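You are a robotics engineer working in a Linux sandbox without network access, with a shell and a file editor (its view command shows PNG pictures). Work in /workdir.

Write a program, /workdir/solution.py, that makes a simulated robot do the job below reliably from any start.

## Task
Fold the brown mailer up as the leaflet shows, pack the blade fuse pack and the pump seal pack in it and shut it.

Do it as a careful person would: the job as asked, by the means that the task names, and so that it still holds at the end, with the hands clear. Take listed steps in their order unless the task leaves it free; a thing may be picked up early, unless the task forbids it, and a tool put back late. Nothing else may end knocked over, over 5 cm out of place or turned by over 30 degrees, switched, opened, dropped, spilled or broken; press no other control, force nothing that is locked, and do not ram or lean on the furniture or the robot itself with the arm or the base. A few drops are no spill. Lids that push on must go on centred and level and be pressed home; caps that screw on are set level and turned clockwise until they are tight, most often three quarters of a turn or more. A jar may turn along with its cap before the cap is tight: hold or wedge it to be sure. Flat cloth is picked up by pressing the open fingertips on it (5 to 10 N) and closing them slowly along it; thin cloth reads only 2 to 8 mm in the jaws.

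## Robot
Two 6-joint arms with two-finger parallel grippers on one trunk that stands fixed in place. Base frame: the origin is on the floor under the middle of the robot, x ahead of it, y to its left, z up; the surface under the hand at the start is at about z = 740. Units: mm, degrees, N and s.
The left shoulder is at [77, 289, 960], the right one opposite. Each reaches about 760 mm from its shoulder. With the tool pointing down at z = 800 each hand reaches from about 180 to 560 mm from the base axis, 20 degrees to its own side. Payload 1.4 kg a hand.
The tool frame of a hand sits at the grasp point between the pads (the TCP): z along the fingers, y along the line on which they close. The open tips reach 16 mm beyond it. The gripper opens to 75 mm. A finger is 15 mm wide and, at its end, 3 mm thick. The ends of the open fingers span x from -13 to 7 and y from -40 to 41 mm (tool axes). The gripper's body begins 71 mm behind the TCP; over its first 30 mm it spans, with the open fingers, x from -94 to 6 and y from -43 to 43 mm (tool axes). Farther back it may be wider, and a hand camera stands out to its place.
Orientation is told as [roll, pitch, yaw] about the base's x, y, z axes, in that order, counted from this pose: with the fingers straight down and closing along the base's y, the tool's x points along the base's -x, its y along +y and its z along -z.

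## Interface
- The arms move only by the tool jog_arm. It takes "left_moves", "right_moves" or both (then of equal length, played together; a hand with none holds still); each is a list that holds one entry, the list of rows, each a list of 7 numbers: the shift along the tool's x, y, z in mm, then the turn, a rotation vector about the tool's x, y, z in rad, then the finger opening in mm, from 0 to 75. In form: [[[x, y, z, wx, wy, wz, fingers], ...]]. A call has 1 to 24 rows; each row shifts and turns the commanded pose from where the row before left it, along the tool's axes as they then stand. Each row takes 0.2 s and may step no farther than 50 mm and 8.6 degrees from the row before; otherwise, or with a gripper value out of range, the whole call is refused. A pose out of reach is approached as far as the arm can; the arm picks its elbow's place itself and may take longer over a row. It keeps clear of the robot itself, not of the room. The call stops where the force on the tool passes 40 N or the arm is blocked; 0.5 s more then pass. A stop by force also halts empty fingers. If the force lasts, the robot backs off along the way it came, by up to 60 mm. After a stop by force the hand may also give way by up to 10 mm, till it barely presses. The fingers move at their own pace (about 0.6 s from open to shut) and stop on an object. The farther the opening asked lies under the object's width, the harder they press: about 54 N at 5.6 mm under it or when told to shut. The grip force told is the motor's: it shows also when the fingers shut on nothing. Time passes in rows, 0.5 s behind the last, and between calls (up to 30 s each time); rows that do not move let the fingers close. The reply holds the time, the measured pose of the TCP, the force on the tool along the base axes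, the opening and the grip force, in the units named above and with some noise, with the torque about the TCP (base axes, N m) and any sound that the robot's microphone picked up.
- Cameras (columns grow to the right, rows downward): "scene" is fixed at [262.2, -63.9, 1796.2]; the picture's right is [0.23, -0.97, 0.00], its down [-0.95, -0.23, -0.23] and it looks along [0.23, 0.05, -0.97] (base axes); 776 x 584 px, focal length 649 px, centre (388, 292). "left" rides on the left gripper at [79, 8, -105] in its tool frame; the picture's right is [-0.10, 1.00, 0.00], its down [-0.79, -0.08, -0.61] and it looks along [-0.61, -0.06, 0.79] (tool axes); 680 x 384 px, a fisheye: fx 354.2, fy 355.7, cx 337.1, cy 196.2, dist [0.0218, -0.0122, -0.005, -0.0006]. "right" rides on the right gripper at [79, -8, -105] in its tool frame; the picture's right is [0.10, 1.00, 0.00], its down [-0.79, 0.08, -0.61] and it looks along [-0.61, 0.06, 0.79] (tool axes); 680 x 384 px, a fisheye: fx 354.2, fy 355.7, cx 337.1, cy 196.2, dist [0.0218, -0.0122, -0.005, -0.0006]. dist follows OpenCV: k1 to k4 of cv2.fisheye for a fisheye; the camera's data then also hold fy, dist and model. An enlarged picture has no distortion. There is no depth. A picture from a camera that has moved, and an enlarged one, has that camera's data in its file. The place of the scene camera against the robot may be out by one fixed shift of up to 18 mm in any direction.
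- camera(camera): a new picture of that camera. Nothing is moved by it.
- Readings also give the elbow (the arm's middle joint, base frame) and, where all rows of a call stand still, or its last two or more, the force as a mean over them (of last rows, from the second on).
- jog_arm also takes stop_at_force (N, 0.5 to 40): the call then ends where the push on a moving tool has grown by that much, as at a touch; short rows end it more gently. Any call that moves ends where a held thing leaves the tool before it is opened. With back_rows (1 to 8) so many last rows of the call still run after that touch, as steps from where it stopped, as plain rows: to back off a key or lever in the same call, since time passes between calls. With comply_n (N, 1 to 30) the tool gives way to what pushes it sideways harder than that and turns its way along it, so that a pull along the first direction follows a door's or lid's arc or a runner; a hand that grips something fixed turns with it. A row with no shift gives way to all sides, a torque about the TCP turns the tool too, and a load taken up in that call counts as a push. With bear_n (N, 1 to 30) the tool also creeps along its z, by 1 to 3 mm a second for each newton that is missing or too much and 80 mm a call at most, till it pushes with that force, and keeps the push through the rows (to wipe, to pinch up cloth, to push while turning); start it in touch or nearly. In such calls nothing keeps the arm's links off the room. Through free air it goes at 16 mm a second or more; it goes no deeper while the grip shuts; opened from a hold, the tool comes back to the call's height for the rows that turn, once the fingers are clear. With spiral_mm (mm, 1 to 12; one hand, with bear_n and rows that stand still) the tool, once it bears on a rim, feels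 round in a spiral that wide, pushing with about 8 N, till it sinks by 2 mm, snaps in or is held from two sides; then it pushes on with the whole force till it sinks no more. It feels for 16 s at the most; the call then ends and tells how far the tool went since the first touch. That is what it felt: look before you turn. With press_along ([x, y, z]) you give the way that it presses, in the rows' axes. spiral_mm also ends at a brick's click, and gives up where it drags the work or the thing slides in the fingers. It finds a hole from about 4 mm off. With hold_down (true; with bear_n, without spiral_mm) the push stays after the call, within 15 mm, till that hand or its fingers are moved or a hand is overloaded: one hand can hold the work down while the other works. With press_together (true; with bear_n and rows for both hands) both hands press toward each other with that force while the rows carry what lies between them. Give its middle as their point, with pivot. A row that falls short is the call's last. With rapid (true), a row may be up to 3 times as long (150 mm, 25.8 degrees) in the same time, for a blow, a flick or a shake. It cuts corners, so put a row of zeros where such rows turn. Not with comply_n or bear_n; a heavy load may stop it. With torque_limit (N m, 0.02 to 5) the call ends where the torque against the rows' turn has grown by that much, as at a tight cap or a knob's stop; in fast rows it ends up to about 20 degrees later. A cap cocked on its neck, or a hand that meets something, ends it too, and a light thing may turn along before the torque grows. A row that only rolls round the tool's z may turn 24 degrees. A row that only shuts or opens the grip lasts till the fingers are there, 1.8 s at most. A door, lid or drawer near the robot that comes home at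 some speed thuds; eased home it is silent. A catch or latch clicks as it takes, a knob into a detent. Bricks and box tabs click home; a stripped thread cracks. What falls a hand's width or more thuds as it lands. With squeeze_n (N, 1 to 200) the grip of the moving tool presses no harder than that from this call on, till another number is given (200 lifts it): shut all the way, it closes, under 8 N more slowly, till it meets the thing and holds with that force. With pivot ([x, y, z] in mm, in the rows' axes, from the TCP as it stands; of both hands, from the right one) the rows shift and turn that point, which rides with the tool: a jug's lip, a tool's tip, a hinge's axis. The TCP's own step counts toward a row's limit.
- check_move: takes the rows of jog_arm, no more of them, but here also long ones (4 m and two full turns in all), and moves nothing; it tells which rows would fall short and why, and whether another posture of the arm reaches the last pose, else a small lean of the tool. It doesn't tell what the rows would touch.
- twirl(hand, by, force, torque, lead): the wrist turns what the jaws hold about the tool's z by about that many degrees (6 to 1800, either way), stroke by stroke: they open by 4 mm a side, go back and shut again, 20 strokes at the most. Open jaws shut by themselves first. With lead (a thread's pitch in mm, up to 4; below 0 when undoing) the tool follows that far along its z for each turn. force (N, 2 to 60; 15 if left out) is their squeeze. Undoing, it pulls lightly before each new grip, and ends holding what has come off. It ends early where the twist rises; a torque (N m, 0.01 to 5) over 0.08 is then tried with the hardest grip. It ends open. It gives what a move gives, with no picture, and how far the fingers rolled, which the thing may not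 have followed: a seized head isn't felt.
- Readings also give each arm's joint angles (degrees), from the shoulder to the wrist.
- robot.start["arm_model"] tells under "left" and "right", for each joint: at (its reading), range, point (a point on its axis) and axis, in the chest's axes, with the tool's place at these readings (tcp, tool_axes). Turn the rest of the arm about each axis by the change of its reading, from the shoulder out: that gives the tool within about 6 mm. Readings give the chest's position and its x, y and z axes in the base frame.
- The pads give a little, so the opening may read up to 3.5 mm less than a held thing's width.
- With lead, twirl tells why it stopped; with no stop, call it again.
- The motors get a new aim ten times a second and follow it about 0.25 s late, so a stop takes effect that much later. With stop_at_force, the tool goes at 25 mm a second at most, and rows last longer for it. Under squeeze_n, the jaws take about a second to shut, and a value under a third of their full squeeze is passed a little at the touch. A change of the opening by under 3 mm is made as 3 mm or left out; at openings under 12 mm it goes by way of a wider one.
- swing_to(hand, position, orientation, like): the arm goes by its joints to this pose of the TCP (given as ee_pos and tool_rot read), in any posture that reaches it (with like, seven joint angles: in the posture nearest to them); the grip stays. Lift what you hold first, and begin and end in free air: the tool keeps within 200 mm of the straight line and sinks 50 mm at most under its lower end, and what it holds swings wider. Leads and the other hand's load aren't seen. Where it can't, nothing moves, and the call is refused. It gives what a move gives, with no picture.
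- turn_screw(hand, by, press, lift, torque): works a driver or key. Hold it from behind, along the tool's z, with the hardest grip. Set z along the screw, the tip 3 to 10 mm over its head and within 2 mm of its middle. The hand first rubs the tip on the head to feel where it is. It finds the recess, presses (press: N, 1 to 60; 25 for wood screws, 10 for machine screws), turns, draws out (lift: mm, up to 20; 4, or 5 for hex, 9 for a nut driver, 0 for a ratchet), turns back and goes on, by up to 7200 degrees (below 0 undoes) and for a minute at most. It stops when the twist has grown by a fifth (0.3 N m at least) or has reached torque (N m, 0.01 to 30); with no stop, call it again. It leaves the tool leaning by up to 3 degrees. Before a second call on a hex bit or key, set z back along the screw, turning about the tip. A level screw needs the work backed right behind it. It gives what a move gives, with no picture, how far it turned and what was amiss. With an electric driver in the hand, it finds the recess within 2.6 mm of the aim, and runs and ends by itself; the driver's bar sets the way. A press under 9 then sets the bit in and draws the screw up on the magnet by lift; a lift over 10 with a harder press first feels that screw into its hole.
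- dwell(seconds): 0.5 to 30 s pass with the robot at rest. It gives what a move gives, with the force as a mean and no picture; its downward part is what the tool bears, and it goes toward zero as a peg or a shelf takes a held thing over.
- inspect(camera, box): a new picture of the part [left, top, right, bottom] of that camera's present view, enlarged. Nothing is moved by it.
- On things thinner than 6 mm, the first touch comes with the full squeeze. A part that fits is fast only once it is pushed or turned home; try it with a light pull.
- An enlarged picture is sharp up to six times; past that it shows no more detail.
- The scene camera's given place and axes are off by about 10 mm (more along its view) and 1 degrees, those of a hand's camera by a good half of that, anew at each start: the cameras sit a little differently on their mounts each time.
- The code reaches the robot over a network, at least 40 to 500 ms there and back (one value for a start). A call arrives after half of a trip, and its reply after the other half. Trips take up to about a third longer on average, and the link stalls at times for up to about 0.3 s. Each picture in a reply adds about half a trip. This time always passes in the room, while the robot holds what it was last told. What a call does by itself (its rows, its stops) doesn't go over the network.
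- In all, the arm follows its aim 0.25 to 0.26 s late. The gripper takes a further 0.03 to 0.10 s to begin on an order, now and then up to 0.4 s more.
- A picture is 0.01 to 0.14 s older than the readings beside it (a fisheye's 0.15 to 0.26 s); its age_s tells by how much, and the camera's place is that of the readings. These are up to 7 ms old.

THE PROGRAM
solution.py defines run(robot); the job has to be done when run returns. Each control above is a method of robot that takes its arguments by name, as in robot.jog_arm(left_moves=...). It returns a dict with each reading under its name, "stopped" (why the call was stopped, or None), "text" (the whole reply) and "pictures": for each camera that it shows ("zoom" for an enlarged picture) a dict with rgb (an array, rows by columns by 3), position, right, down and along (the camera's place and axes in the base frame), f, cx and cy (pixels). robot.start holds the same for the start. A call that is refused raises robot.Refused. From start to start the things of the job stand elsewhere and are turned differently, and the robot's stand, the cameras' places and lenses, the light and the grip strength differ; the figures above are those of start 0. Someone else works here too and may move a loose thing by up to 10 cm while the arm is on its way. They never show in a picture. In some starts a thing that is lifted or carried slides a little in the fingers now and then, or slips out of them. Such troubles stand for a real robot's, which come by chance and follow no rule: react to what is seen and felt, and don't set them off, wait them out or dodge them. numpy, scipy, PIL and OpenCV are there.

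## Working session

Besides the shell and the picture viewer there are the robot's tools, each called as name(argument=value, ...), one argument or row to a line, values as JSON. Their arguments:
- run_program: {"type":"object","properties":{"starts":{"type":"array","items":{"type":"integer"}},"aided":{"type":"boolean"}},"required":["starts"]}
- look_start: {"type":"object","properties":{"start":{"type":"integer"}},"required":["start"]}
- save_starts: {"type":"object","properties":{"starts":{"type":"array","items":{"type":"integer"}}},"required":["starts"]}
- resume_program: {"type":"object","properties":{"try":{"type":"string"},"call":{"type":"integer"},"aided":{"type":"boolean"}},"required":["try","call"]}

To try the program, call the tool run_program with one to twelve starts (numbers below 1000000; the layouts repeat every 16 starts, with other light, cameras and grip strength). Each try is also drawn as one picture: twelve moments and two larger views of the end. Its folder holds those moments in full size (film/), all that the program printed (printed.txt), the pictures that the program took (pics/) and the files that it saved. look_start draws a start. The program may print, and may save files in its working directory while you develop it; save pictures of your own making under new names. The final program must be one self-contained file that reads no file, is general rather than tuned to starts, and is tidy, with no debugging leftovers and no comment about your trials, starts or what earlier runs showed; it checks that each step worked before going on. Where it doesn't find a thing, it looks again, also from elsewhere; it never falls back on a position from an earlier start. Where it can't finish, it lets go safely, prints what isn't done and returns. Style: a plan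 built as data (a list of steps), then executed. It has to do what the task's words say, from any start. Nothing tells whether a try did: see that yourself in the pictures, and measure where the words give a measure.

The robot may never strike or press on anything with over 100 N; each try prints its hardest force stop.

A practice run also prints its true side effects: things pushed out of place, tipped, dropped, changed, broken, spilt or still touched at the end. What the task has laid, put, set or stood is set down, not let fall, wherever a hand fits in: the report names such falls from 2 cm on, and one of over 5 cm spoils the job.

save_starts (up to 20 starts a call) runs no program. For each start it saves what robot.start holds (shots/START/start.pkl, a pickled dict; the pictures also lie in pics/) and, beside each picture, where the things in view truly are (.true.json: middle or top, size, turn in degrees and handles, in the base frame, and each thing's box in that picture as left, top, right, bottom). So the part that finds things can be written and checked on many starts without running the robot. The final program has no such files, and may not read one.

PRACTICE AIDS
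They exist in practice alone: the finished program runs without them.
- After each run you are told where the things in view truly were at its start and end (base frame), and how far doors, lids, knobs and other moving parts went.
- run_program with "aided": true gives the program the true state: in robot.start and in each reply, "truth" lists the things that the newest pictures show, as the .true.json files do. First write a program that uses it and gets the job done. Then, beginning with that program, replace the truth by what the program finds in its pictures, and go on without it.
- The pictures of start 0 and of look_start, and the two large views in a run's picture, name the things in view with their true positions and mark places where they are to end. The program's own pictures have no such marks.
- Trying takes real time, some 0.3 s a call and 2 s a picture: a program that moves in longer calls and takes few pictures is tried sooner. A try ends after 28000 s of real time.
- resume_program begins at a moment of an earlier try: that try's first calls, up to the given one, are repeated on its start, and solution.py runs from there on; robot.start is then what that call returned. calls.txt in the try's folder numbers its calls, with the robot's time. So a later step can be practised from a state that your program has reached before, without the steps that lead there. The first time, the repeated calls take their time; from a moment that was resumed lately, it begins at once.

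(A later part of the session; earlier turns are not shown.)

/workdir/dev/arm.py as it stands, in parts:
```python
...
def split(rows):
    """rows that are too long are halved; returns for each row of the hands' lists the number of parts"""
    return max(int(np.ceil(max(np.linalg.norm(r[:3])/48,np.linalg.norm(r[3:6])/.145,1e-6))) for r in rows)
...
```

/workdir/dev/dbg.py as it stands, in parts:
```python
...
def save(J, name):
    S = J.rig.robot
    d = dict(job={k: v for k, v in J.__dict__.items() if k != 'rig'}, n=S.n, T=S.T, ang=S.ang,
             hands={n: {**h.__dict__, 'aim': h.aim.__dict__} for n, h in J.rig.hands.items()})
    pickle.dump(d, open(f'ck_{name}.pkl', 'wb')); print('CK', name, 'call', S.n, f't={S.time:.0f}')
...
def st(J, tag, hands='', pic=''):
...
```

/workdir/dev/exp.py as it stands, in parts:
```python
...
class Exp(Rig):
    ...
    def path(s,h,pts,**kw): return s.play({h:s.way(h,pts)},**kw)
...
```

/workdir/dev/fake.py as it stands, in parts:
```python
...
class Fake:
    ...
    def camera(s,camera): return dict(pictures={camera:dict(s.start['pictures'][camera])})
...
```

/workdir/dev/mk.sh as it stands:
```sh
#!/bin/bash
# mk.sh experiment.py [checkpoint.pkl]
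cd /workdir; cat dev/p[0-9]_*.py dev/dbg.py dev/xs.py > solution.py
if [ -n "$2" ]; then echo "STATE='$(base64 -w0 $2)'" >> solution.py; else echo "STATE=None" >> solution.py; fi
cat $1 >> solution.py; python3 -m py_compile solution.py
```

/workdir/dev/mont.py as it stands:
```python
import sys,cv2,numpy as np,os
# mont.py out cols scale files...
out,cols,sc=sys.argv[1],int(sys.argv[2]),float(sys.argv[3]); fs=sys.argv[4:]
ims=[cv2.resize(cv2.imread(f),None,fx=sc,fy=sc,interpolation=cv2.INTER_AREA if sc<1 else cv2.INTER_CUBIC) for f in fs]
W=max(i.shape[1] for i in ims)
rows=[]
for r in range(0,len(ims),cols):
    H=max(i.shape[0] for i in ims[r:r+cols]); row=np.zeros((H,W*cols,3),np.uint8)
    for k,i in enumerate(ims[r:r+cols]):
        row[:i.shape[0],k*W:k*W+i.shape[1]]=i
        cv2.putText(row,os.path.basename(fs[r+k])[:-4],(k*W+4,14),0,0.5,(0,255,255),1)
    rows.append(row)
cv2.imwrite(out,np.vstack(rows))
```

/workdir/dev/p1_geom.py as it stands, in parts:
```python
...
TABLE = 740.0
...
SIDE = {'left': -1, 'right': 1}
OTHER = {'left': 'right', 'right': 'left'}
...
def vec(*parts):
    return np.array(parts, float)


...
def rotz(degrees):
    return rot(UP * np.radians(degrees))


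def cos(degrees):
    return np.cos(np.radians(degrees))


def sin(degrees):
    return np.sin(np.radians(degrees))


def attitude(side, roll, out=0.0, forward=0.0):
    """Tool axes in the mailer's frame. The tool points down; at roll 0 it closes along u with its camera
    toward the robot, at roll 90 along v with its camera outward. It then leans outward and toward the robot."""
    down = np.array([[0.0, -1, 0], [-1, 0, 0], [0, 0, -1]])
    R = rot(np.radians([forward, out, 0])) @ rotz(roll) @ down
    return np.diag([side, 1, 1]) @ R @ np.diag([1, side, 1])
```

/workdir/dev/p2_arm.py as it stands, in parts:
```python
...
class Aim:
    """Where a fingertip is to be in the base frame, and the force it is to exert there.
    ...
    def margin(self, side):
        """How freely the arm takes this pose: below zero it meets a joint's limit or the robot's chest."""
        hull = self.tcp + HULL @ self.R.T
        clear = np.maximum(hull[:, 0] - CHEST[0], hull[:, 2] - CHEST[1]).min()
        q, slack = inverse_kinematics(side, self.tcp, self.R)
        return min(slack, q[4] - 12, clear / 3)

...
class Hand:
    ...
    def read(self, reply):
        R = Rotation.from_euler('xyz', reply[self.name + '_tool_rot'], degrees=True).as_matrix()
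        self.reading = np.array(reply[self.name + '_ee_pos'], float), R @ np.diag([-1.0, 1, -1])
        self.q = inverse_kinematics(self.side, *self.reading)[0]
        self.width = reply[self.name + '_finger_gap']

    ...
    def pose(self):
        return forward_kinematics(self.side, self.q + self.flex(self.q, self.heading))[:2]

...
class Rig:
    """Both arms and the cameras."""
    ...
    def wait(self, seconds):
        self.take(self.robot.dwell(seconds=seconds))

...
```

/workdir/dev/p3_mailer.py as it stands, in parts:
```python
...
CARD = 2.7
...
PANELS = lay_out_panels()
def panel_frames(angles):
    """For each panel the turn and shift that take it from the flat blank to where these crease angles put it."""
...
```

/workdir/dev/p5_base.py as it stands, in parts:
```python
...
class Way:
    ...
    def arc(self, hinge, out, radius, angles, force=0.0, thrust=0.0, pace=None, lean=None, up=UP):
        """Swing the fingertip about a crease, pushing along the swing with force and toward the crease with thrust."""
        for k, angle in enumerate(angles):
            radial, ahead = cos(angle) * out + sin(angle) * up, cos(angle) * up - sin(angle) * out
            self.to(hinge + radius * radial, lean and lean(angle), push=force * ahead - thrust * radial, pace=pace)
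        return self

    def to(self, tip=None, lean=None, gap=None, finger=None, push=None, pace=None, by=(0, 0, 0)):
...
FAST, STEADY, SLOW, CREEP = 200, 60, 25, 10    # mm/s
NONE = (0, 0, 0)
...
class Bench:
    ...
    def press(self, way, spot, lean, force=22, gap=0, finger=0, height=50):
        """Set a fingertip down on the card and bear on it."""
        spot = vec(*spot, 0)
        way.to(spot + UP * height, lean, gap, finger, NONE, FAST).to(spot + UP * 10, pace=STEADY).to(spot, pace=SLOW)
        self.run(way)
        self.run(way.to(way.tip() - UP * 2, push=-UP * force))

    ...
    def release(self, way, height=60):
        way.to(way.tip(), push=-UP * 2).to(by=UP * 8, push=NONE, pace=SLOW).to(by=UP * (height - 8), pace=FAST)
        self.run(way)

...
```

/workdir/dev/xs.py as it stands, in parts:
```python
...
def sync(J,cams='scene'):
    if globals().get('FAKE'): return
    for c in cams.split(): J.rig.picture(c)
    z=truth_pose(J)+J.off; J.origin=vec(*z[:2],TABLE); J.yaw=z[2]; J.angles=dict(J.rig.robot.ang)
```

View /workdir/runs/029_start14/film.png

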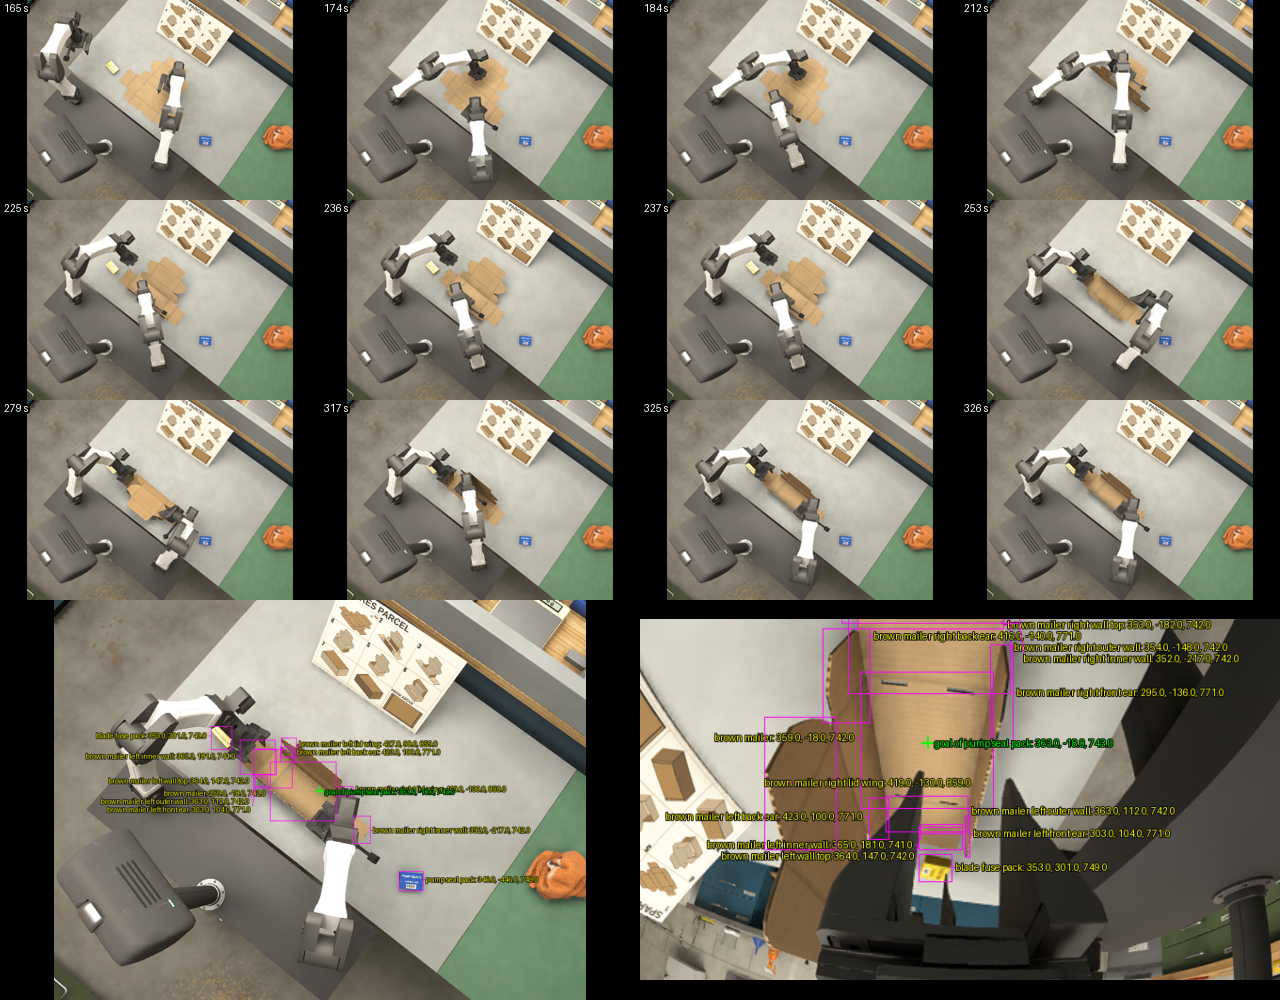

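```bash
cd /workdir; cat runs/031_start14/printed.txt; ls runs/031_start14/pics runs/029_start14/pics
```

```text
#136 back top | F=84 B=79 eFL=-1 eBL=-1 oL=2 tL=3 iL=2 eFR=-1 wR=123 | M 363 -15 -91 tilt7 | r[62.9 38.9 34.9] e[-0.6  3.5  2.8] f[-2.1  1.6 -2.6] g0
#137 held | F=84 B=79 eFL=-1 eBL=-1 oL=2 tL=3 iL=2 eFR=-1 wR=123 | M 363 -15 -91 tilt7 | r[62.3 39.4 34. ] e[-1.1  3.9  1.8] f[-0.7  0.5 -0.7] g0
#139 free | eFL=-1 eFR=-1 wR=73 | M 363 -16 -91 |
#142 front top | F=116 B=73 eFL=-1 eFR=3 wR=73 tR=1 | M 363 -16 -91 | r[ 64.2 -45.7  32.7] e[  0.7 -10.8   0.9] f[0.  0.6 1.4] g0
#143 held | F=115 B=73 eFL=-1 eFR=3 wR=73 tR=1 | M 363 -16 -91 | r[ 64.1 -47.3  32.9] e[  0.6 -12.3   1.1] f[-0.5  1.1  0.7] g0
#145 free | eFL=-1 eFR=2 wR=73 tR=1 | M 365 -16 -90 |
#152 back top | F=84 B=76 eFL=-1 wL=121 eFR=2 eBR=-1 oR=2 tR=2 | M 370 -18 -92 tilt4 | l[62.1 41.8 35.3] e[-1.4  6.3  3.1] f[-1.7  1.2 -2.3] g0
#153 held | F=84 B=76 eFL=-1 wL=121 eFR=2 eBR=-1 oR=2 tR=1 | M 370 -18 -92 tilt4 | l[62.  41.2 34.1] e[-1.5  5.7  1.9] f[-0.6  0.3 -1. ] g0
#155 free | eFL=-1 wL=70 eFR=2 wR=73 | M 370 -18 -92 |
#158 front top | F=115 B=68 eFL=3 tL=1 eFR=2 | M 372 -19 -92 | l[ 62.9 -43.   31.1] e[-0.6 -8.1 -0.7] f[-0.5  0.1 -0.3] g0
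#159 held | F=114 B=68 eFL=2 tL=1 eFR=2 | M 372 -19 -92 | l[ 62.1 -44.7  31.8] e[-1.4 -9.7  0. ] f[-0.5  0.7 -0.2] g0
#161 free | wL=70 tL=1 eFR=2 wR=73 | M 372 -19 -92 |
#165 end | wL=70 tL=1 eFR=2 wR=73 | M 372 -19 -92 |
CK E call 165 t=475
runs/029_start14/pics:
135_scene.json
135_scene.png
136_scene.json
136_scene.png
141_right.json
141_right.png
144_right.json
144_right.png
146_right.json
146_right.png
150_right.json
150_right.png
153_right.json
153_right.png
156_right.json
156_right.png
160_right.json
160_right.png
162_left.json
162_left.png
163_scene.json
163_scene.png

runs/031_start14/pics:
166_scene.json
166_scene.png
167_scene.json
167_scene.png
173_right.json
173_right.png
177_right.json
177_right.png
180_right.json
180_right.png
184_right.json
184_right.png
191_left.json
191_left.png
195_left.json
195_left.png
198_left.json
198_left.png
202_left.json
202_left.png
205_left.json
205_left.png
206_right.json
206_right.png
```

```bash
cd /workdir/dev && nproc && cat > clr.py <<'EOF'
"""offline: clearance between gripper and the mailer's panels, attitude search"""
import sys,numpy as np
G={}
for f in ('p1_geom','p2_arm','p3_mailer','p4_vision','p5_base'): exec(open(f'/workdir/dev/{f}.py').read(),globals())
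np.set_printoptions(precision=1,suppress=True,linewidth=200)
def _samples():
    S={}
    for n,(_,_,_,o) in PANELS.items():
        o=np.float32(o); P=[]
        for a,b in zip(o,np.roll(o,-1,0)):
            k=int(np.linalg.norm(b-a)/3.5)+1; P+=[a+(b-a)*t/k for t in range(k)]
        lo,hi=o.min(0),o.max(0); st=7 if n not in('floor','lid','tuck') else 10
        P+=[(x,y) for x in np.arange(lo[0]+4,hi[0],st) for y in np.arange(lo[1]+4,hi[1],st) if cv2.pointPolygonTest(o,(float(x),float(y)),False)>0]
        S[n]=np.c_[np.array(P),np.full(len(P),CARD/2)]
    return S
SAMP=_samples()
def card(angles,skip=()):
    F=panel_frames(angles); N=[n for n in SAMP if n not in skip]
    return np.concatenate([SAMP[n]@F[n][0].T+F[n][1] for n in N]),np.concatenate([[n]*len(SAMP[n]) for n in N])
def sbox(P,lo,hi):
    d=np.maximum(lo-P,P-hi); return np.linalg.norm(np.maximum(d,0),axis=1)+np.minimum(d.max(1),0)
def seg(P,a,b,r):
    t=np.clip((P-a)@(b-a)/((b-a)@(b-a)),0,1); return np.linalg.norm(P-a-t[:,None]*(b-a),axis=1)-r
PARTS=['finger','body','wrist','cam','stalk']
def sdist(P,gap):
    x,y,z=P.T; t=np.interp(-z,[-16,0,15,28,42,56],[2,5,9,16,26,26]); x0=np.interp(-z,[-16,25,40,50],[-5,-43,-62,-94]); a=np.abs(y)-gap/2
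    d=np.c_[np.maximum(z-16,-56-z),np.maximum(x-6.5,(x0-x)*.72),np.maximum(-a,(a-t)*.92)]
    f=np.linalg.norm(np.maximum(d,0),axis=1)+np.minimum(d.max(1),0)
    return np.c_[f,sbox(P,vec(-94,-43,-100),vec(6,43,-56)),seg(P,vec(-44,0,-110),vec(-44,0,-175),32),sbox(P,vec(77,-14,-127),vec(97,14,-98)),sbox(P,vec(-15,-5,-127),vec(77,5,-117))]-CARD/2
def hullpts(gap):
    h=gap/2
    return np.array([(x,s*y,z) for s in(-1,1) for x,y,z in((6.5,h+26,-42),(6.5,h+26,-56),(-62,h+26,-42),(-94,h+26,-50),(6,43,-56),(-94,43,-56),(-94,43,-100),(97,14,-98),(97,14,-127),(77,14,-98),(-44,32,-170),(-76,0,-170),(-12,0,-170))],float)
def clearance(P,L,tip,lean,gap=0,finger=0,side=1,near=10,cone=.25,cap=12,x0=365):
    """score (>=1 is ample), text"""
    R=attitude(side,*lean); tip=vec(side,1,1)*tip; tcp=tip-R@vec(1,finger*side*gap/2,16)
    Q=(P-tcp)@R; rho=np.min([np.linalg.norm(Q-vec(1,s*gap/2,16),axis=1) for s in(-1,1)],0); m=(rho>near)&(rho<260)
    D=sdist(Q[m],gap); s=D.min(1)/np.minimum(cap,cone*rho[m]); i=s.argmin()
    tb=(tcp+hullpts(gap)@R.T)[:,2].min()-3
    if tb/cap<s[i]: return tb/cap,f'table {tb:.0f}'
    return s[i],f'{PARTS[D[i].argmin()]}-{L[m][i]} {D[i].min():.1f}@{rho[m][i]:.0f}'
def reach(tip,lean,gap=0,finger=0,push=(0,0,0),xs=(365,395),side=1):
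    M=rotz(-90); out=99
    for x in xs:
        a=Aim(vec(x,0,TABLE)+M@(vec(side,1,1)*tip),M@attitude(side,*lean),gap,finger*side); out=min(out,a.margin(side))
    return out
def search(way,gap=0,finger=0,rolls=range(-60,151,15),outs=range(-20,76,7),fwds=range(-35,65,8),turn=40,**k):
    """way: [(tip, angles)]; best attitude path"""
    A=[(r,o,f) for r in rolls for o in outs for f in fwds]; RR=np.array([attitude(1,*a) for a in A]); S=[]
    for tip,ang in way:
        P,L=card(ang); keep=(P[:,0]>-20)&(P[:,2]>3); P,L=P[keep],L[keep]; s=[]
        for a in A:
            m=reach(tip,a,gap,finger); s.append(min(m/8,clearance(P,L,tip,a,gap,finger,**k)[0],1.2) if m>2 else -9)
        S.append(np.array(s))
    T=np.degrees(np.arccos(np.clip((np.einsum('aij,bij->ab',RR,RR)-1)/2,-1,1)))
    cost=lambda s:np.exp(-3*np.maximum(s,-3))
    C=cost(S[0]); back=[]
    for s in S[1:]:
        X=C[None]+(T/turn)**2*.3; back.append(X.argmin(1)); C=X.min(1)+cost(s)
    i=C.argmin(); path=[i]
    for b in back[::-1]: i=b[i]; path.append(i)
    for (tip,ang),i in zip(way,path[::-1]):
        P,L=card(ang); keep=P[:,2]>3; c=clearance(P[keep],L[keep],tip,A[i],gap,finger,**k); print(np.array(tip),A[i],f'{c[0]:.2f}',c[1],f'ik{reach(tip,A[i],gap,finger):.0f}')
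def show(tip,ang,lean,gap=0,finger=0,tag='',**k):
    P,L=card(ang); keep=P[:,2]>3; c=clearance(P[keep],L[keep],np.array(tip,float),lean,gap,finger,**k); print(tag,np.array(tip,float),np.array(lean,float),f'{c[0]:.2f}',c[1],f'ik{reach(np.array(tip,float),lean,gap,finger):.0f}')
EOF
cat > /tmp/e1.py <<'EOF'
exec(open('/workdir/dev/clr.py').read())
wall=sys.argv[1]; h=float(sys.argv[2]); other=float(sys.argv[3]); s=1 if wall=='back' else -1; t=85
way=[]
for a in (0,25,50,75,100,125,145,160):
    inward=vec(0,-s*sin(t),cos(t)); hinge=vec(95,56.5*s,1.35)+h*vec(0,s*cos(t),sin(t)); out=vec(1,0,0)
    tip=hinge+40*(cos(a)*out+sin(a)*inward)-6*(cos(a)*inward-sin(a)*out)
    way.append((tip,{'front':t,'back':t,'lid':4,f'right {wall} ear':a,f'right {"front" if s>0 else "back"} ear':other}))
print(wall,h,other); search(way)
EOF
time (for a in "back 14 0" "back 14 88" "front 14 0" "front 14 88"; do OMP_NUM_THREADS=1 python3 /tmp/e1.py $a > "/tmp/e1_${a// /_}.txt" & done; wait); cat /tmp/e1_*.txt
```

```text
2
back 14.0 0.0
[135.   63.7  14.8] (-30, 29, -19) 0.31 finger-right back ear 1.7@22 ik5
[133.8  46.3  16.3] (-45, 29, -19) 0.78 finger-right back ear 2.2@11 ik17
[125.3  31.   17.6] (-45, 29, -19) 1.06 finger-right back ear 2.9@11 ik25
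[111.1  20.8  18.5] (-60, 36, 5) 1.01 body-right wing 12.2@90 ik43
[94.  17.4 18.8] (-60, 36, 13) 1.17 table 14 ik37
[77.  21.7 18.5] (-60, 36, 21) 1.09 table 13 ik32
[65.7 30.  17.7] (-60, 36, 29) 0.87 body-right wing 10.4@98 ik30
[59.5 38.5 17. ] (-60, 29, 37) 0.43 body-right front ear 5.1@124 ik29
back 14.0 88.0
[135.   63.7  14.8] (75, 50, -19) 0.47 finger-right back ear 1.8@16 ik16
[133.8  46.3  16.3] (45, 57, -11) 1.02 finger-right back ear 4.0@16 ik20
[125.3  31.   17.6] (15, 57, 5) 1.32 finger-right back ear 5.1@16 ik22
[111.1  20.8  18.5] (0, 57, 13) 1.21 body-right wing 14.5@107 ik24
[94.  17.4 18.8] (-15, 57, 21) 1.10 table 13 ik25
[77.  21.7 18.5] (-30, 50, 29) 0.74 finger-right front ear 8.8@48 ik22
[65.7 30.  17.7] (-30, 50, 37) 0.36 finger-right front ear 4.3@59 ik21
[59.5 38.5 17. ] (-30, 57, 37) 0.08 table 1 ik13
front 14.0 0.0
[135.  -63.7  14.8] (90, 29, 29) 0.92 finger-right front ear 10.8@47 ik8
[133.8 -46.3  16.3] (105, 43, 21) 1.03 finger-right front ear 11.6@45 ik11
[125.3 -31.   17.6] (120, 50, 13) 1.18 finger-right front ear 3.8@13 ik18
[111.1 -20.8  18.5] (120, 50, 5) 0.72 finger-right front ear 8.1@45 ik23
[ 94.  -17.4  18.8] (105, 50, -11) 0.60 finger-right front ear 4.5@30 ik27
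[ 77.  -21.7  18.5] (90, 50, -11) 0.73 finger-right front ear 6.8@38 ik27
[ 65.7 -30.   17.7] (90, 50, -11) 0.76 finger-right front ear 7.5@39 ik27
[ 59.5 -38.5  17. ] (90, 43, -19) 1.03 finger-right front ear 9.4@36 ik31
front 14.0 88.0
[135.  -63.7  14.8] (90, 29, 29) 0.92 finger-right front ear 10.8@47 ik8
[133.8 -46.3  16.3] (105, 43, 21) 1.03 finger-right front ear 11.6@45 ik11
[125.3 -31.   17.6] (120, 50, 13) 1.18 finger-right front ear 3.8@13 ik18
[111.1 -20.8  18.5] (120, 50, 5) 0.72 finger-right front ear 8.1@45 ik23
[ 94.  -17.4  18.8] (105, 50, -11) 0.60 finger-right front ear 4.5@30 ik27
[ 77.  -21.7  18.5] (75, 50, -3) 0.75 finger-right back ear 9.0@48 ik30
[ 65.7 -30.   17.7] (75, 50, -3) 0.92 finger-right front ear 8.7@38 ik31
[ 59.5 -38.5  17. ] (90, 50, -11) 0.74 finger-right front ear 7.2@39 ik28
real	0m37.465s
user	1m12.928s
sys	0m0.973s
```

```bash
cd /workdir/dev && cat >> dbg.py <<'EOF'
_LOG = []
_picture = Rig.picture
def _logged(s, camera):
    p = _picture(s, camera); S = s.robot; J = _JOB[0] if _JOB else None
    if camera != 'scene' and J is not None and not globals().get('FAKE'):
        d = dict(cam=camera, n=S.n, png=cv2.imencode('.png', p['rgb'])[1], meta={k: v for k, v in p.items() if k != 'rgb'}, pose=s.hands[camera].camera(), origin=J.origin, yaw=J.yaw,
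                 ang=dict(S.ang), seen=list(S.seen), T=dict(S.T), off=getattr(J, 'off', None), hands={n: (h.pose(), h.width) for n, h in s.hands.items()}, belief=dict(J.angles))
        pickle.dump(d, open(f'view_{S.n:03d}_{camera}.pkl', 'wb'))
    return p
Rig.picture = _logged
_JOB = []
_begin = begin
def begin(robot, cls):
    _JOB.append(_begin(robot, cls)); return _JOB[0]
EOF
cat > /tmp/e2.py <<'EOF'
exec(open('/workdir/dev/clr.py').read())
LE={'back':((0,50,75,100,125,150),((-20,45,-12),(-40,40,-8),(-55,38,5),(-60,36,13),(-60,36,21),(-60,35,30))),
'front':((0,50,100,150),((90,35,22),(110,46,13),(100,48,-8),(90,45,-16)))}
for wall,other in(('back',0),('front',88)):
  s=1 if wall=='back' else -1; t=85; h=13
  lean=lambda a:[np.interp(a,LE[wall][0],c) for c in np.array(LE[wall][1]).T]
  for a in (0,25,50,75,100,125,145,155):
    inward=vec(0,-s*sin(t),cos(t)); hinge=vec(95,56.5*s,1.35)+h*vec(0,s*cos(t),sin(t)); out=vec(1,0,0)
    tip=hinge+41*(cos(a)*out+sin(a)*inward)-7*(cos(a)*inward-sin(a)*out)
    show(tip,{'front':t,'back':t,'lid':6,f'right {wall} ear':a,f'right {"front" if s>0 else "back"} ear':other},lean(a),tag=f'{wall} {a}')
EOF
python3 /tmp/e2.py
cat > x6.py <<'EOF'
EAR_LEANS={'back':((0,50,75,100,125,150),((-20,45,-12),(-40,40,-8),(-55,38,5),(-60,36,13),(-60,36,21),(-60,35,30))),
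'front':((0,50,100,150),((90,35,22),(110,46,13),(100,48,-8),(90,45,-16)))}
def ear(J,name,wall,top=150,hold=20):
    W=J.way(name); s=-1 if wall=='front' else 1; t=86; out=vec(1,0,0); r=41.5
    inward=vec(0,-s*sin(t),cos(t)); hinge=vec(95,56.5*s,1.35)+13*vec(0,s*cos(t),sin(t))
    lean=lambda a:[np.interp(a+9,EAR_LEANS[wall][0],c) for c in np.array(EAR_LEANS[wall][1]).T]
    start=hinge+r*out-inward*20
    J.run(W.to(start+(85,0,75),lean(-9),0,0,NONE,FAST).to(start+(30,0,15)).to(start,pace=STEADY)); st(J,wall+' behind',name,name)
    for a in np.linspace(0,top,11):
        W.arc(hinge,out,r,[a-9],1.3*min(1,a/20),0,40,lean,inward)
        if a in(30,90): J.run(W); st(J,f'{a}',name,name)
    J.run(W); st(J,wall+' top',name,name); J.rig.wait(hold); st(J,'held',name)
    for a in (130,110,90,70): W.arc(hinge,out,r,[a-9],max(0,(a-90)/60),0,40,lean,inward)
    J.run(W.to(by=(70,0,50),pace=FAST)); st(J,'free','',name)
def run(robot):
    J=begin(robot,Bench); sync(J); J.angles.update(front=84,back=83)
    for name in ('right','left'):
        H=J.way(OTHER[name]); J.run(H.to((200,0,90),(90,43,0),64,0,NONE,FAST),J.way(name).to((220,20,120),(30,45,0),0,0,NONE,FAST)); J.press(H,(180,0),(90,43,0),24,gap=64)
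        ear(J,name,'back'); ear(J,name,'front'); J.release(H)
    J.run(*[J.way(n).to((150,0,130),(90,10,0),75,0,NONE,FAST) for n in SIDE]); st(J,'end','','left right'); save(J,'E')
EOF
cd /workdir; dev/mk.sh dev/x6.py runs/029_start14/ck_F.pkl; python3 dev/fake.py 14 | grep '!!'
```

```text
back 0 [136.   64.6  13.7] [-20.  45. -12.] -0.41 table -5 ik17
back 25 [135.1  46.7  15.3] [-30.   42.5 -10. ] -0.18 table -2 ik32
back 50 [126.7  30.8  16.6] [-40.  40.  -8.] 0.18 table 2 ik37
back 75 [112.4  20.   17.6] [-55.  38.   5.] 0.80 table 10 ik41
back 100 [94.8 16.2 17.9] [-60.  36.  13.] 1.10 table 13 ik37
back 125 [77.2 20.2 17.6] [-60.  36.  21.] 1.02 table 12 ik32
back 145 [65.4 28.5 16.8] [-60.   35.2  28.2] 0.81 body-right wing 9.7@99 ik30
back 155 [60.8 34.1 16.4] [-60.  35.  30.] 0.42 body-right wing 5.1@98 ik30
front 0 [136.  -64.6  13.7] [90. 35. 22.] 0.66 finger-right front ear 7.3@44 ik10
front 25 [135.1 -46.7  15.3] [100.   40.5  17.5] 0.66 finger-right front ear 7.3@44 ik15
front 50 [126.7 -30.8  16.6] [110.  46.  13.] 0.79 finger-right front ear 8.7@44 ik20
front 75 [112.4 -20.   17.6] [105.   47.    2.5] 0.33 finger-right front ear 3.2@39 ik34
front 100 [ 94.8 -16.2  17.9] [100.  48.  -8.] 0.56 finger-right front ear 5.7@40 ik30
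front 125 [ 77.2 -20.2  17.6] [ 95.   46.5 -12. ] 0.38 finger-right back ear 4.5@48 ik30
front 145 [ 65.4 -28.5  16.8] [ 91.   45.3 -15.2] 0.02 finger-right back ear 0.2@59 ik30
front 155 [ 60.8 -34.1  16.4] [ 90.  45. -16.] 0.07 finger-right back ear 0.8@65 ik30
  !! ear:785 right table -7 wp2 body
  !! ear:788 right table -6 wp0 body
  !! ear:788 right table -0 wp0 body
  !! ear:785 right ik -0  wp1 q=[ 22.8  -3.  175.2 -28.7  69.1 -57.8]
  !! ear:785 left table -7 wp2 body
  !! ear:788 left table -6 wp0 body
  !! ear:788 left table -0 wp0 body
```

```bash
cd /workdir/dev && cat >> clr.py <<'EOF'
def refine(way,keys,leans,gap=0,finger=0,iters=400,ik=10,seed=0,**k):
    """way: [(t, tip, angles)], attitudes linear between keys"""
    C=[]
    for t,tip,ang in way:
        P,L=card(ang); keep=(P[:,2]>3)&(np.linalg.norm(P-tip,axis=1)<230); C.append((P[keep],L[keep]))
    at=lambda z,t:[np.interp(t,keys,c) for c in z.T]
    def cost(z):
        s=[min(reach(tip,at(z,t),gap,finger)/ik,clearance(P,L,tip,at(z,t),gap,finger,**k)[0]) for (t,tip,_),(P,L) in zip(way,C)]
        return np.exp(-4*np.maximum(s,-5)).sum()+2e-5*(np.diff(z,axis=0)**2).sum()
    rs=np.random.RandomState(seed); z=np.array(leans,float); c=cost(z)
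    for i in range(iters):
        y=np.round(z+rs.randn(*z.shape)*(rs.rand(*z.shape)<.35)*vec(10,4,4)*(1.2-i/iters)); d=cost(y)
        if d<c: z,c=y,d
    print(keys,z.astype(int).tolist(),round(c,3))
    for t,tip,ang in way: show(tip,ang,at(z,t),gap,finger,tag=t,**k)
EOF
cat > /tmp/e3.py <<'EOF'
exec(open('/workdir/dev/clr.py').read())
def mk(wall,other,t=85,h=13):
  s=1 if wall=='back' else -1; way=[]
  for a in (0,25,50,75,100,125,140,152):
    inward=vec(0,-s*sin(t),cos(t)); hinge=vec(95,56.5*s,1.35)+h*vec(0,s*cos(t),sin(t)); out=vec(1,0,0)
    tip=hinge+41*(cos(a)*out+sin(a)*inward)-7.5*(cos(a)*inward-sin(a)*out)
    way.append((a,tip,{'front':t,'back':t,'lid':6,f'right {wall} ear':a,f'right {"front" if s>0 else "back"} ear':other}))
  return way
if sys.argv[1]=='b':
  refine(mk('back',0),(0,75,150),((-35,29,-19),(-55,36,5),(-60,35,30)),iters=600)
  refine(mk('back',0),(0,75,150),((30,55,-12),(0,55,10),(-50,45,35)),iters=600)
else:
  refine(mk('front',88),(0,75,150),((90,32,26),(110,48,3),(75,48,-5)),iters=600)
  refine(mk('front',88),(0,75,150),((60,10,26),(30,25,5),(30,25,-15)),iters=600)
EOF
for a in b f; do OMP_NUM_THREADS=1 python3 /tmp/e3.py $a > /tmp/e3_$a.txt & done; wait; cat /tmp/e3_*.txt
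```

```text
(0, 75, 150) [[-37, 30, -19], [-58, 36, 4], [-65, 33, 30]] 0.318
0 [136.   65.1  13.6] [-37.  30. -19.] 0.53 finger-right back ear 3.0@23 ik6
25 [135.3  47.1  15.2] [-44.   32.  -11.3] 0.82 finger-right back ear 2.5@12 ik32
50 [127.1  31.1  16.6] [-51.   34.   -3.7] 0.91 body-right wing 10.9@88 ik44
75 [112.9  20.1  17.6] [-58.  36.   4.] 0.98 body-right wing 11.8@91 ik43
100 [95.3 16.1 17.9] [-60.3  35.   12.7] 1.27 table 15 ik37
125 [77.6 19.9 17.6] [-62.7  34.   21.3] 1.22 table 15 ik31
140 [68.4 25.7 17.1] [-64.1  33.4  26.5] 0.93 body-right front ear 11.2@112 ik27
152 [62.3 31.9 16.6] [-65.  33.  30.] 0.81 body-right front ear 9.7@120 ik25
(0, 75, 150) [[62, 52, -20], [-12, 55, 13], [-41, 47, 39]] 0.323
0 [136.   65.1  13.6] [ 62.  52. -20.] 0.71 finger-right back ear 2.8@16 ik8
25 [135.3  47.1  15.2] [37.3 53.  -9. ] 1.15 finger-right back ear 4.6@16 ik24
50 [127.1  31.1  16.6] [12.7 54.   2. ] 1.39 body-right wing 16.7@101 ik24
75 [112.9  20.1  17.6] [-12.  55.  13.] 1.53 table 18 ik25
100 [95.3 16.1 17.9] [-21.7  52.3  21.7] 1.46 body-right wing 17.5@106 ik23
125 [77.6 19.9 17.6] [-31.3  49.7  30.3] 1.13 body-right wing 13.6@106 ik21
140 [68.4 25.7 17.1] [-37.1  48.1  35.5] 1.02 table 12 ik21
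152 [62.3 31.9 16.6] [-41.  47.  39.] 0.72 body-right front ear 8.7@126 ik19
(0, 75, 150) [[111, 27, 24], [121, 53, 5], [69, 51, -3]] 0.377
0 [136.  -65.1  13.6] [111.  27.  24.] 0.84 finger-right front ear 5.4@26 ik8
25 [135.3 -47.1  15.2] [114.3  35.7  17.7] 1.13 finger-right front ear 13.5@48 ik14
50 [127.1 -31.1  16.6] [117.7  44.3  11.3] 0.93 finger-right front ear 10.7@46 ik21
75 [112.9 -20.1  17.6] [121.  53.   5.] 1.07 finger-right front ear 12.3@46 ik21
100 [ 95.3 -16.1  17.9] [103.7  52.3   2.3] 0.70 finger-right front ear 8.4@48 ik29
125 [ 77.6 -19.9  17.6] [86.3 51.7 -0.3] 0.64 finger-right front ear 6.5@40 ik30
140 [ 68.4 -25.7  17.1] [75.9 51.3 -1.9] 0.86 table 10 ik30
152 [ 62.3 -31.9  16.6] [69. 51. -3.] 0.87 finger-front 10.4@65 ik30
(0, 75, 150) [[103, 46, 18], [121, 53, 1], [73, 50, -4]] 0.342
0 [136.  -65.1  13.6] [103.  46.  18.] 0.83 finger-right front ear 3.0@15 ik8
25 [135.3 -47.1  15.2] [109.   48.3  12.3] 1.08 finger-right front ear 10.9@40 ik16
50 [127.1 -31.1  16.6] [115.   50.7   6.7] 1.04 finger-right front ear 11.0@42 ik24
75 [112.9 -20.1  17.6] [121.  53.   1.] 1.02 table 12 ik18
100 [ 95.3 -16.1  17.9] [105.   52.   -0.7] 0.74 finger-right front ear 8.6@46 ik28
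125 [ 77.6 -19.9  17.6] [89.  51.  -2.3] 0.62 finger-right front ear 6.2@40 ik30
140 [ 68.4 -25.7  17.1] [79.4 50.4 -3.3] 0.85 finger-right back ear 10.2@55 ik30
152 [ 62.3 -31.9  16.6] [73. 50. -4.] 0.88 finger-right back ear 10.5@63 ik31
```

```bash
cd /workdir && python3 - <<'EOF'
s=open('dev/x6.py').read().split('\n',2)[2]
s="EAR_LEANS={'back':((0,75,150),((60,52,-16),(-12,55,13),(-41,47,38))),'front':((0,75,150),((108,35,21),(120,52,4),(70,51,-3)))}\n"+s
s=s.replace("start=hinge+r*out-inward*20","start=hinge+r*out-inward*19").replace("start+(85,0,75)","start+(85,-12*s,65)").replace("start+(30,0,15)","start+(32,-4*s,18)")
open('dev/x6.py','w').write(s)
EOF
dev/mk.sh dev/x6.py runs/029_start14/ck_F.pkl; python3 dev/fake.py 14 | grep '!!'
```

```text
  !! ear:784 right ik -1  wp1 q=[ 22.7  -3.5 176.2 -28.3  68.6 -75.9]
  !! ear:784 right chest -4 cmd wp2 body
  !! ear:787 right ik 3  wp0 q=[ 31.9  12.1 172.5 -42.7  74.2 -68.1]
  !! ear:790 right ik -1  wp4 q=[  -4.6    7.7  147.8   20.    39.  -119.2]
```

```bash
cd /workdir && python3 - <<'EOF'
s=open('dev/x6.py').read()
s=s.replace("(108,35,21),(120,52,4)","(105,33,18),(115,51,4)")
s=s.replace("start+(85,-12*s,65)","start+((85,-12,65) if s>0 else (10,15,85))").replace("start+(32,-4*s,18)","start+((32,-4,18) if s>0 else (5,-4,55))")
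s=s.replace("W.to(by=(70,0,50),pace=FAST)","W.to(by=(25,0,15),pace=FAST).to(None,(80,45,0),by=(35,0,55))")
open('dev/x6.py','w').write(s)
EOF
dev/mk.sh dev/x6.py runs/029_start14/ck_F.pkl; python3 dev/fake.py 14 | grep '!!'
```

```text
  !! ear:784 right chest 4  wp2 body
```

resume_program(
  try="029_start14",
  call=129,
  aided=true,
)

```text
start 14: the program ran to its end; ended at 499 s after 56 calls; force stops 0; side effects: none; picture: runs/032_start14/film.png
truly, at the start (base frame, mm): brown mailer middle [311.0, -129.0, 741.0], turned -95.0 degrees; blade fuse pack middle [353.0, 301.0, 749.0], turned 80.0 degrees; brown mailer inside top [315.0, -129.0, 743.0], turned -95.0 degrees; pump seal pack middle [346.0, -446.0, 749.0], turned -57.0 degrees; brown mailer right wall top middle [297.0, -293.0, 741.0], turned to 0.0 degrees (shut 90.0, open 0.0); brown mailer right outer wall middle [300.0, -258.0, 741.0], turned to -0.0 degrees (shut 90.0, open 0.0); brown mailer right inner wall middle [295.0, -327.0, 741.0], turned to 0.0 degrees (shut 90.0, open 0.0); brown mailer right front ear middle [215.0, -241.0, 741.0], turned to -0.0 degrees (shut 90.0, open 0.0); brown mailer right back ear middle [387.0, -255.0, 741.0], turned to 0.0 degrees (shut 90.0, open 0.0); brown mailer front wall middle [224.0, -121.0, 741.0], turned to 0.0 degrees (shut 90.0, open 0.0); brown mailer back wall middle [399.0, -136.0, 741.0], turned to -0.0 degrees (shut 90.0, open 0.0); brown mailer right lid wing middle [476.0, -253.0, 741.0], turned to 0.0 degrees (shut 90.0, open 0.0); brown mailer lid middle [485.0, -143.0, 741.0], turned to -0.0 degrees (shut 90.0, open 0.0); brown mailer left front ear middle [235.0, -2.0, 741.0], turned to -0.0 degrees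 (shut 90.0, open 0.0); brown mailer left outer wall middle [322.0, 1.0, 741.0], turned to -0.0 degrees (shut 90.0, open 0.0); brown mailer left back ear middle [407.0, -16.0, 741.0], turned to 0.0 degrees (shut 90.0, open 0.0)
truly, at the end (base frame, mm): brown mailer middle [361.0, -18.0, 742.0], turned -91.0 degrees; blade fuse pack middle [353.0, 301.0, 749.0], turned 80.0 degrees; brown mailer inside top [365.0, -18.0, 743.0], turned -91.0 degrees; pump seal pack middle [346.0, -446.0, 749.0], turned -57.0 degrees; brown mailer left lid wing middle [456.0, 90.0, 854.0], turned to 0.1 degrees (shut 90.0, open 0.0); brown mailer right lid wing middle [450.0, -130.0, 854.0], turned to 1.4 degrees (shut 90.0, open 0.0); brown mailer right front ear middle [320.0, -112.0, 776.0], turned to 89.4 degrees (shut 90.0, open 0.0); brown mailer left front ear middle [325.0, 78.0, 776.0], turned to 89.4 degrees (shut 90.0, open 0.0); brown mailer right back ear middle [404.0, -122.0, 778.0], turned to 71.8 degrees (shut 90.0, open 0.0); brown mailer left back ear middle [425.0, 100.0, 772.0], turned to 16.3 degrees (shut 90.0, open 0.0); brown mailer left wall top middle [366.0, 147.0, 742.0], turned to -0.1 degrees (shut 90.0, open 0.0); brown mailer right wall top middle [357.0, -182.0, 742.0], turned to -0.3 degrees (shut 90.0, open 0.0); brown mailer left outer wall middle [365.0, 112.0, 742.0], turned to 0.0 degrees (shut 90.0, open 0.0); brown mailer right outer wall middle [358.0, -148.0, 742.0], turned to 0.0 degrees (shut 90.0, open 0.0); brown mailer left inner wall middle [367.0, 181.0, 742.0], turned to 0.2 degrees (shut 90.0, open 0.0); brown mailer right inner wall middle [356.0, -217.0, 742.0], turned to 0.3 degrees (shut 90.0, open 0.0)
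truly, parts that move: brown mailer right wall top turns from 90 (shut) to 0 (open) degrees: 0 at the start, -0.3 to 0 on the way, -0.3 at the end; brown mailer right outer wall turns from 90 (shut) to 0 (open) degrees: -0 at the start, -0 to 0.1 on the way, 0 at the end; brown mailer right inner wall turns from 90 (shut) to 0 (open) degrees: 0 at the start, -0.1 to 0.3 on the way, 0.3 at the end; brown mailer right front ear turns from 90 (shut) to 0 (open) degrees: -0 at the start, -1.1 to 149.6 on the way, 89.4 at the end; brown mailer right back ear turns from 90 (shut) to 0 (open) degrees: 0 at the start, -1 to 123.8 on the way, 71.8 at the end; brown mailer front wall turns from 90 (shut) to 0 (open) degrees: 0 at the start, 0 to 85.7 on the way, 77.5 at the end; brown mailer back wall turns from 90 (shut) to 0 (open) degrees: -0 at the start, -0 to 69.4 on the way, 69.4 at the end; brown mailer right lid wing turns from 90 (shut) to 0 (open) degrees: 0 at the start, 0 to 1.5 on the way, 1.4 at the end
R=124 | M 360 -19 -92 | r[56.6 14.2 13. ] e[ -6.1 -17.2  -3.2] f[0.6 3.4 0.2] g0
#142 held | F=84 B=58 eFL=-1 eBL=-1 eFR=-1 eBR=124 | M 361 -19 -92 | r[56.  17.7 16.3] e[ -6.8 -13.6   0.2] f[ 1.8  2.  -0.2] g0
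#144 free | eFL=-1 eBL=-1 eFR=-1 eBR=72 wR=1 | M 361 -18 -92 |
  !! ear:784 right chest 5  wp2 body
#146 front behind | F=84 eFL=-1 eBL=-1 eFR=-1 eBR=72 | M 361 -18 -92 | r[143.1 -84.8   6.5] e[ 6.6 -8.4 -6.5] f[-0.8  1.  -0.6] g0
#148 30.0 | F=86 eFL=-1 eBL=-1 eFR=25 eBR=72 | M 361 -18 -92 | r[135.4 -40.4  14.5] e[ 1.7  2.2 -0.9] f[-0.1  0.1  1.6] g0
#150 90.0 | F=84 B=61 eFL=-1 eBL=-1 eFR=91 eBR=72 | M 361 -18 -92 | r[102.3  -8.1  16.7] e[ 0.8  8.4 -0.5] f[ 0.1 -1.6  2.7] g0
#152 front top | F=78 B=61 eFL=-1 eBL=-1 eFR=148 eBR=72 | M 361 -18 -92 | r[ 62.2 -30.7  16.2] e[-0.6  0.7  0. ] f[-0.6 -1.   0.2] g0
#153 held | F=78 B=61 eFL=-1 eBL=-1 eFR=150 eBR=72 | M 361 -18 -92 | r[ 61.1 -32.3  16.2] e[-1.7 -1.   0.1] f[-0.3 -0.4  0.6] g0
#155 free | eFL=-1 eBL=-1 eFR=89 eBR=72 wR=1 | M 361 -18 -92 |
#161 back behind | B=61 eFL=-1 eBL=-1 eFR=89 eBR=72 | M 361 -18 -91 | l[136.8  77.2  12.5] e[ 0.3  0.9 -0.4] f[0.3 0.2 1. ] g0
#163 30.0 | B=69 eFL=-1 eBL=34 eFR=89 eBR=72 | M 361 -17 -91 | l[136.3  35.   12.1] e[ 2.5 -7.6 -3.3] f[-1.2 -0.1  0.5] g0
#165 90.0 | B=69 eFL=-1 eBL=22 eFR=89 eBR=72 | M 361 -17 -91 | l[98.9  7.  16.5] e[-2.6 -9.5 -0.6] f[-1.2  1.4 -0.5] g0
#167 back top | F=77 B=69 eFL=-1 eBL=22 eFR=89 eBR=72 | M 361 -17 -91 | l[64.  31.5 14.9] e[ 1.2  0.1 -1.2] f[-2.6  2.1 -1.1] g0
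#168 held | F=77 B=69 eFL=-1 eBL=22 eFR=89 eBR=72 | M 361 -17 -91 | l[63.4 31.3 14.6] e[ 0.6 -0.1 -1.5] f[-0.2  0.3  0.2] g0
#170 free | eFL=-1 eBL=16 eFR=89 eBR=72 wR=1 | M 361 -17 -91 |
#172 front behind | F=77 eFL=-1 eBL=16 eFR=89 eBR=72 wR=1 | M 361 -17 -91 | l[142.6 -84.2   5.5] e[ 6.1 -7.9 -7.5] f[ 0.3 -0.4  1.4] g0
#174 30.0 | F=80 eFL=25 eBL=16 eFR=89 eBR=72 wR=1 | M 362 -18 -91 | l[135.4 -39.7  13.9] e[ 1.6  2.9 -1.5] f[-0.4  0.5  1.4] g0
#176 90.0 | F=82 eFL=90 eBL=16 eFR=89 eBR=72 | M 362 -18 -92 | l[100.5  -9.4  18.9] e[-1.   7.1  1.7] f[-0.4 -1.   0.9] g0
#178 front top | F=78 B=69 eFL=147 eBL=16 eFR=89 eBR=72 | M 362 -18 -92 | l[ 62.1 -31.3  15.7] e[-0.6  0.1 -0.5] f[ 0.1 -1.1  1.1] g0
#179 held | F=78 B=69 eFL=150 eBL=16 eFR=89 eBR=72 | M 361 -18 -91 | l[ 60.9 -32.9  15.8] e[-1.9 -1.5 -0.3] f[ 0.3 -0.5  1.3] g0
#181 free | eFL=89 eBL=16 eFR=89 eBR=72 wR=1 | M 361 -18 -91 |
#185 end | eFL=89 eBL=16 eFR=89 eBR=72 wR=1 | M 361 -18 -91 |
CK E call 185 t=498
```

```bash
cd /workdir && head -12 runs/032_start14/printed.txt; ls runs/032_start14/pics
```

```text
#135 back behind | eFL=-1 eBL=-1 eFR=-1 eBR=-1 wR=2 | M 359 -19 -92 | r[136.3  76.1  12.7] e[-0.2 -0.2 -0.3] f[0.3 0.6 0.9] g0
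#137 30.0 | eFL=-1 eBL=-1 eFR=-1 eBR=38 wR=2 | M 359 -19 -92 | r[136.6  33.7  12.3] e[ 2.8 -8.8 -3.1] f[-1.2  0.3  0.9] g0
#139 90.0 | F=84 eFL=-1 eBL=-1 eFR=-1 eBR=80 wR=2 | M 360 -19 -92 | r[99.   0.4 15.7] e[ -2.5 -16.1  -1.5] f[-1.5  2.8  0.4] g0
#141 back top | F=84 B=59 eFL=-1 eBL=-1 eFR=-1 eBR=124 | M 360 -19 -92 | r[56.6 14.2 13. ] e[ -6.1 -17.2  -3.2] f[0.6 3.4 0.2] g0
#142 held | F=84 B=58 eFL=-1 eBL=-1 eFR=-1 eBR=124 | M 361 -19 -92 | r[56.  17.7 16.3] e[ -6.8 -13.6   0.2] f[ 1.8  2.  -0.2] g0
#144 free | eFL=-1 eBL=-1 eFR=-1 eBR=72 wR=1 | M 361 -18 -92 |
  !! ear:784 right chest 5  wp2 body
#146 front behind | F=84 eFL=-1 eBL=-1 eFR=-1 eBR=72 | M 361 -18 -92 | r[143.1 -84.8   6.5] e[ 6.6 -8.4 -6.5] f[-0.8  1.  -0.6] g0
#148 30.0 | F=86 eFL=-1 eBL=-1 eFR=25 eBR=72 | M 361 -18 -92 | r[135.4 -40.4  14.5] e[ 1.7  2.2 -0.9] f[-0.1  0.1  1.6] g0
#150 90.0 | F=84 B=61 eFL=-1 eBL=-1 eFR=91 eBR=72 | M 361 -18 -92 | r[102.3  -8.1  16.7] e[ 0.8  8.4 -0.5] f[ 0.1 -1.6  2.7] g0
#152 front top | F=78 B=61 eFL=-1 eBL=-1 eFR=148 eBR=72 | M 361 -18 -92 | r[ 62.2 -30.7  16.2] e[-0.6  0.7  0. ] f[-0.6 -1.   0.2] g0
#153 held | F=78 B=61 eFL=-1 eBL=-1 eFR=150 eBR=72 | M 361 -18 -92 | r[ 61.1 -32.3  16.2] e[-1.7 -1.   0.1] f[-0.3 -0.4  0.6] g0
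166_scene.json
166_scene.png
167_scene.json
167_scene.png
172_right.json
172_right.png
174_right.json
174_right.png
176_right.json
176_right.png
179_right.json
179_right.png
183_right.json
183_right.png
185_right.json
185_right.png
187_right.json
187_right.png
189_right.json
189_right.png
191_right.json
191_right.png
195_right.json
195_right.png
201_left.json
201_left.png
203_left.json
203_left.png
206_left.json
206_left.png
208_left.json
208_left.png
212_left.json
212_left.png
214_left.json
214_left.png
216_left.json
216_left.png
218_left.json
218_left.png
220_left.json
220_left.png
224_left.json
224_left.png
227_left.json
227_left.png
228_right.json
228_right.png
```

```bash
cd /workdir/runs/032_start14/pics && python3 ../../../dev/mont.py /tmp/m.png 3 0.75 172_right.png 174_right.png 176_right.png 179_right.png 201_left.png 203_left.png 206_left.png 208_left.png 227_left.png
```

```text
(no output)
```

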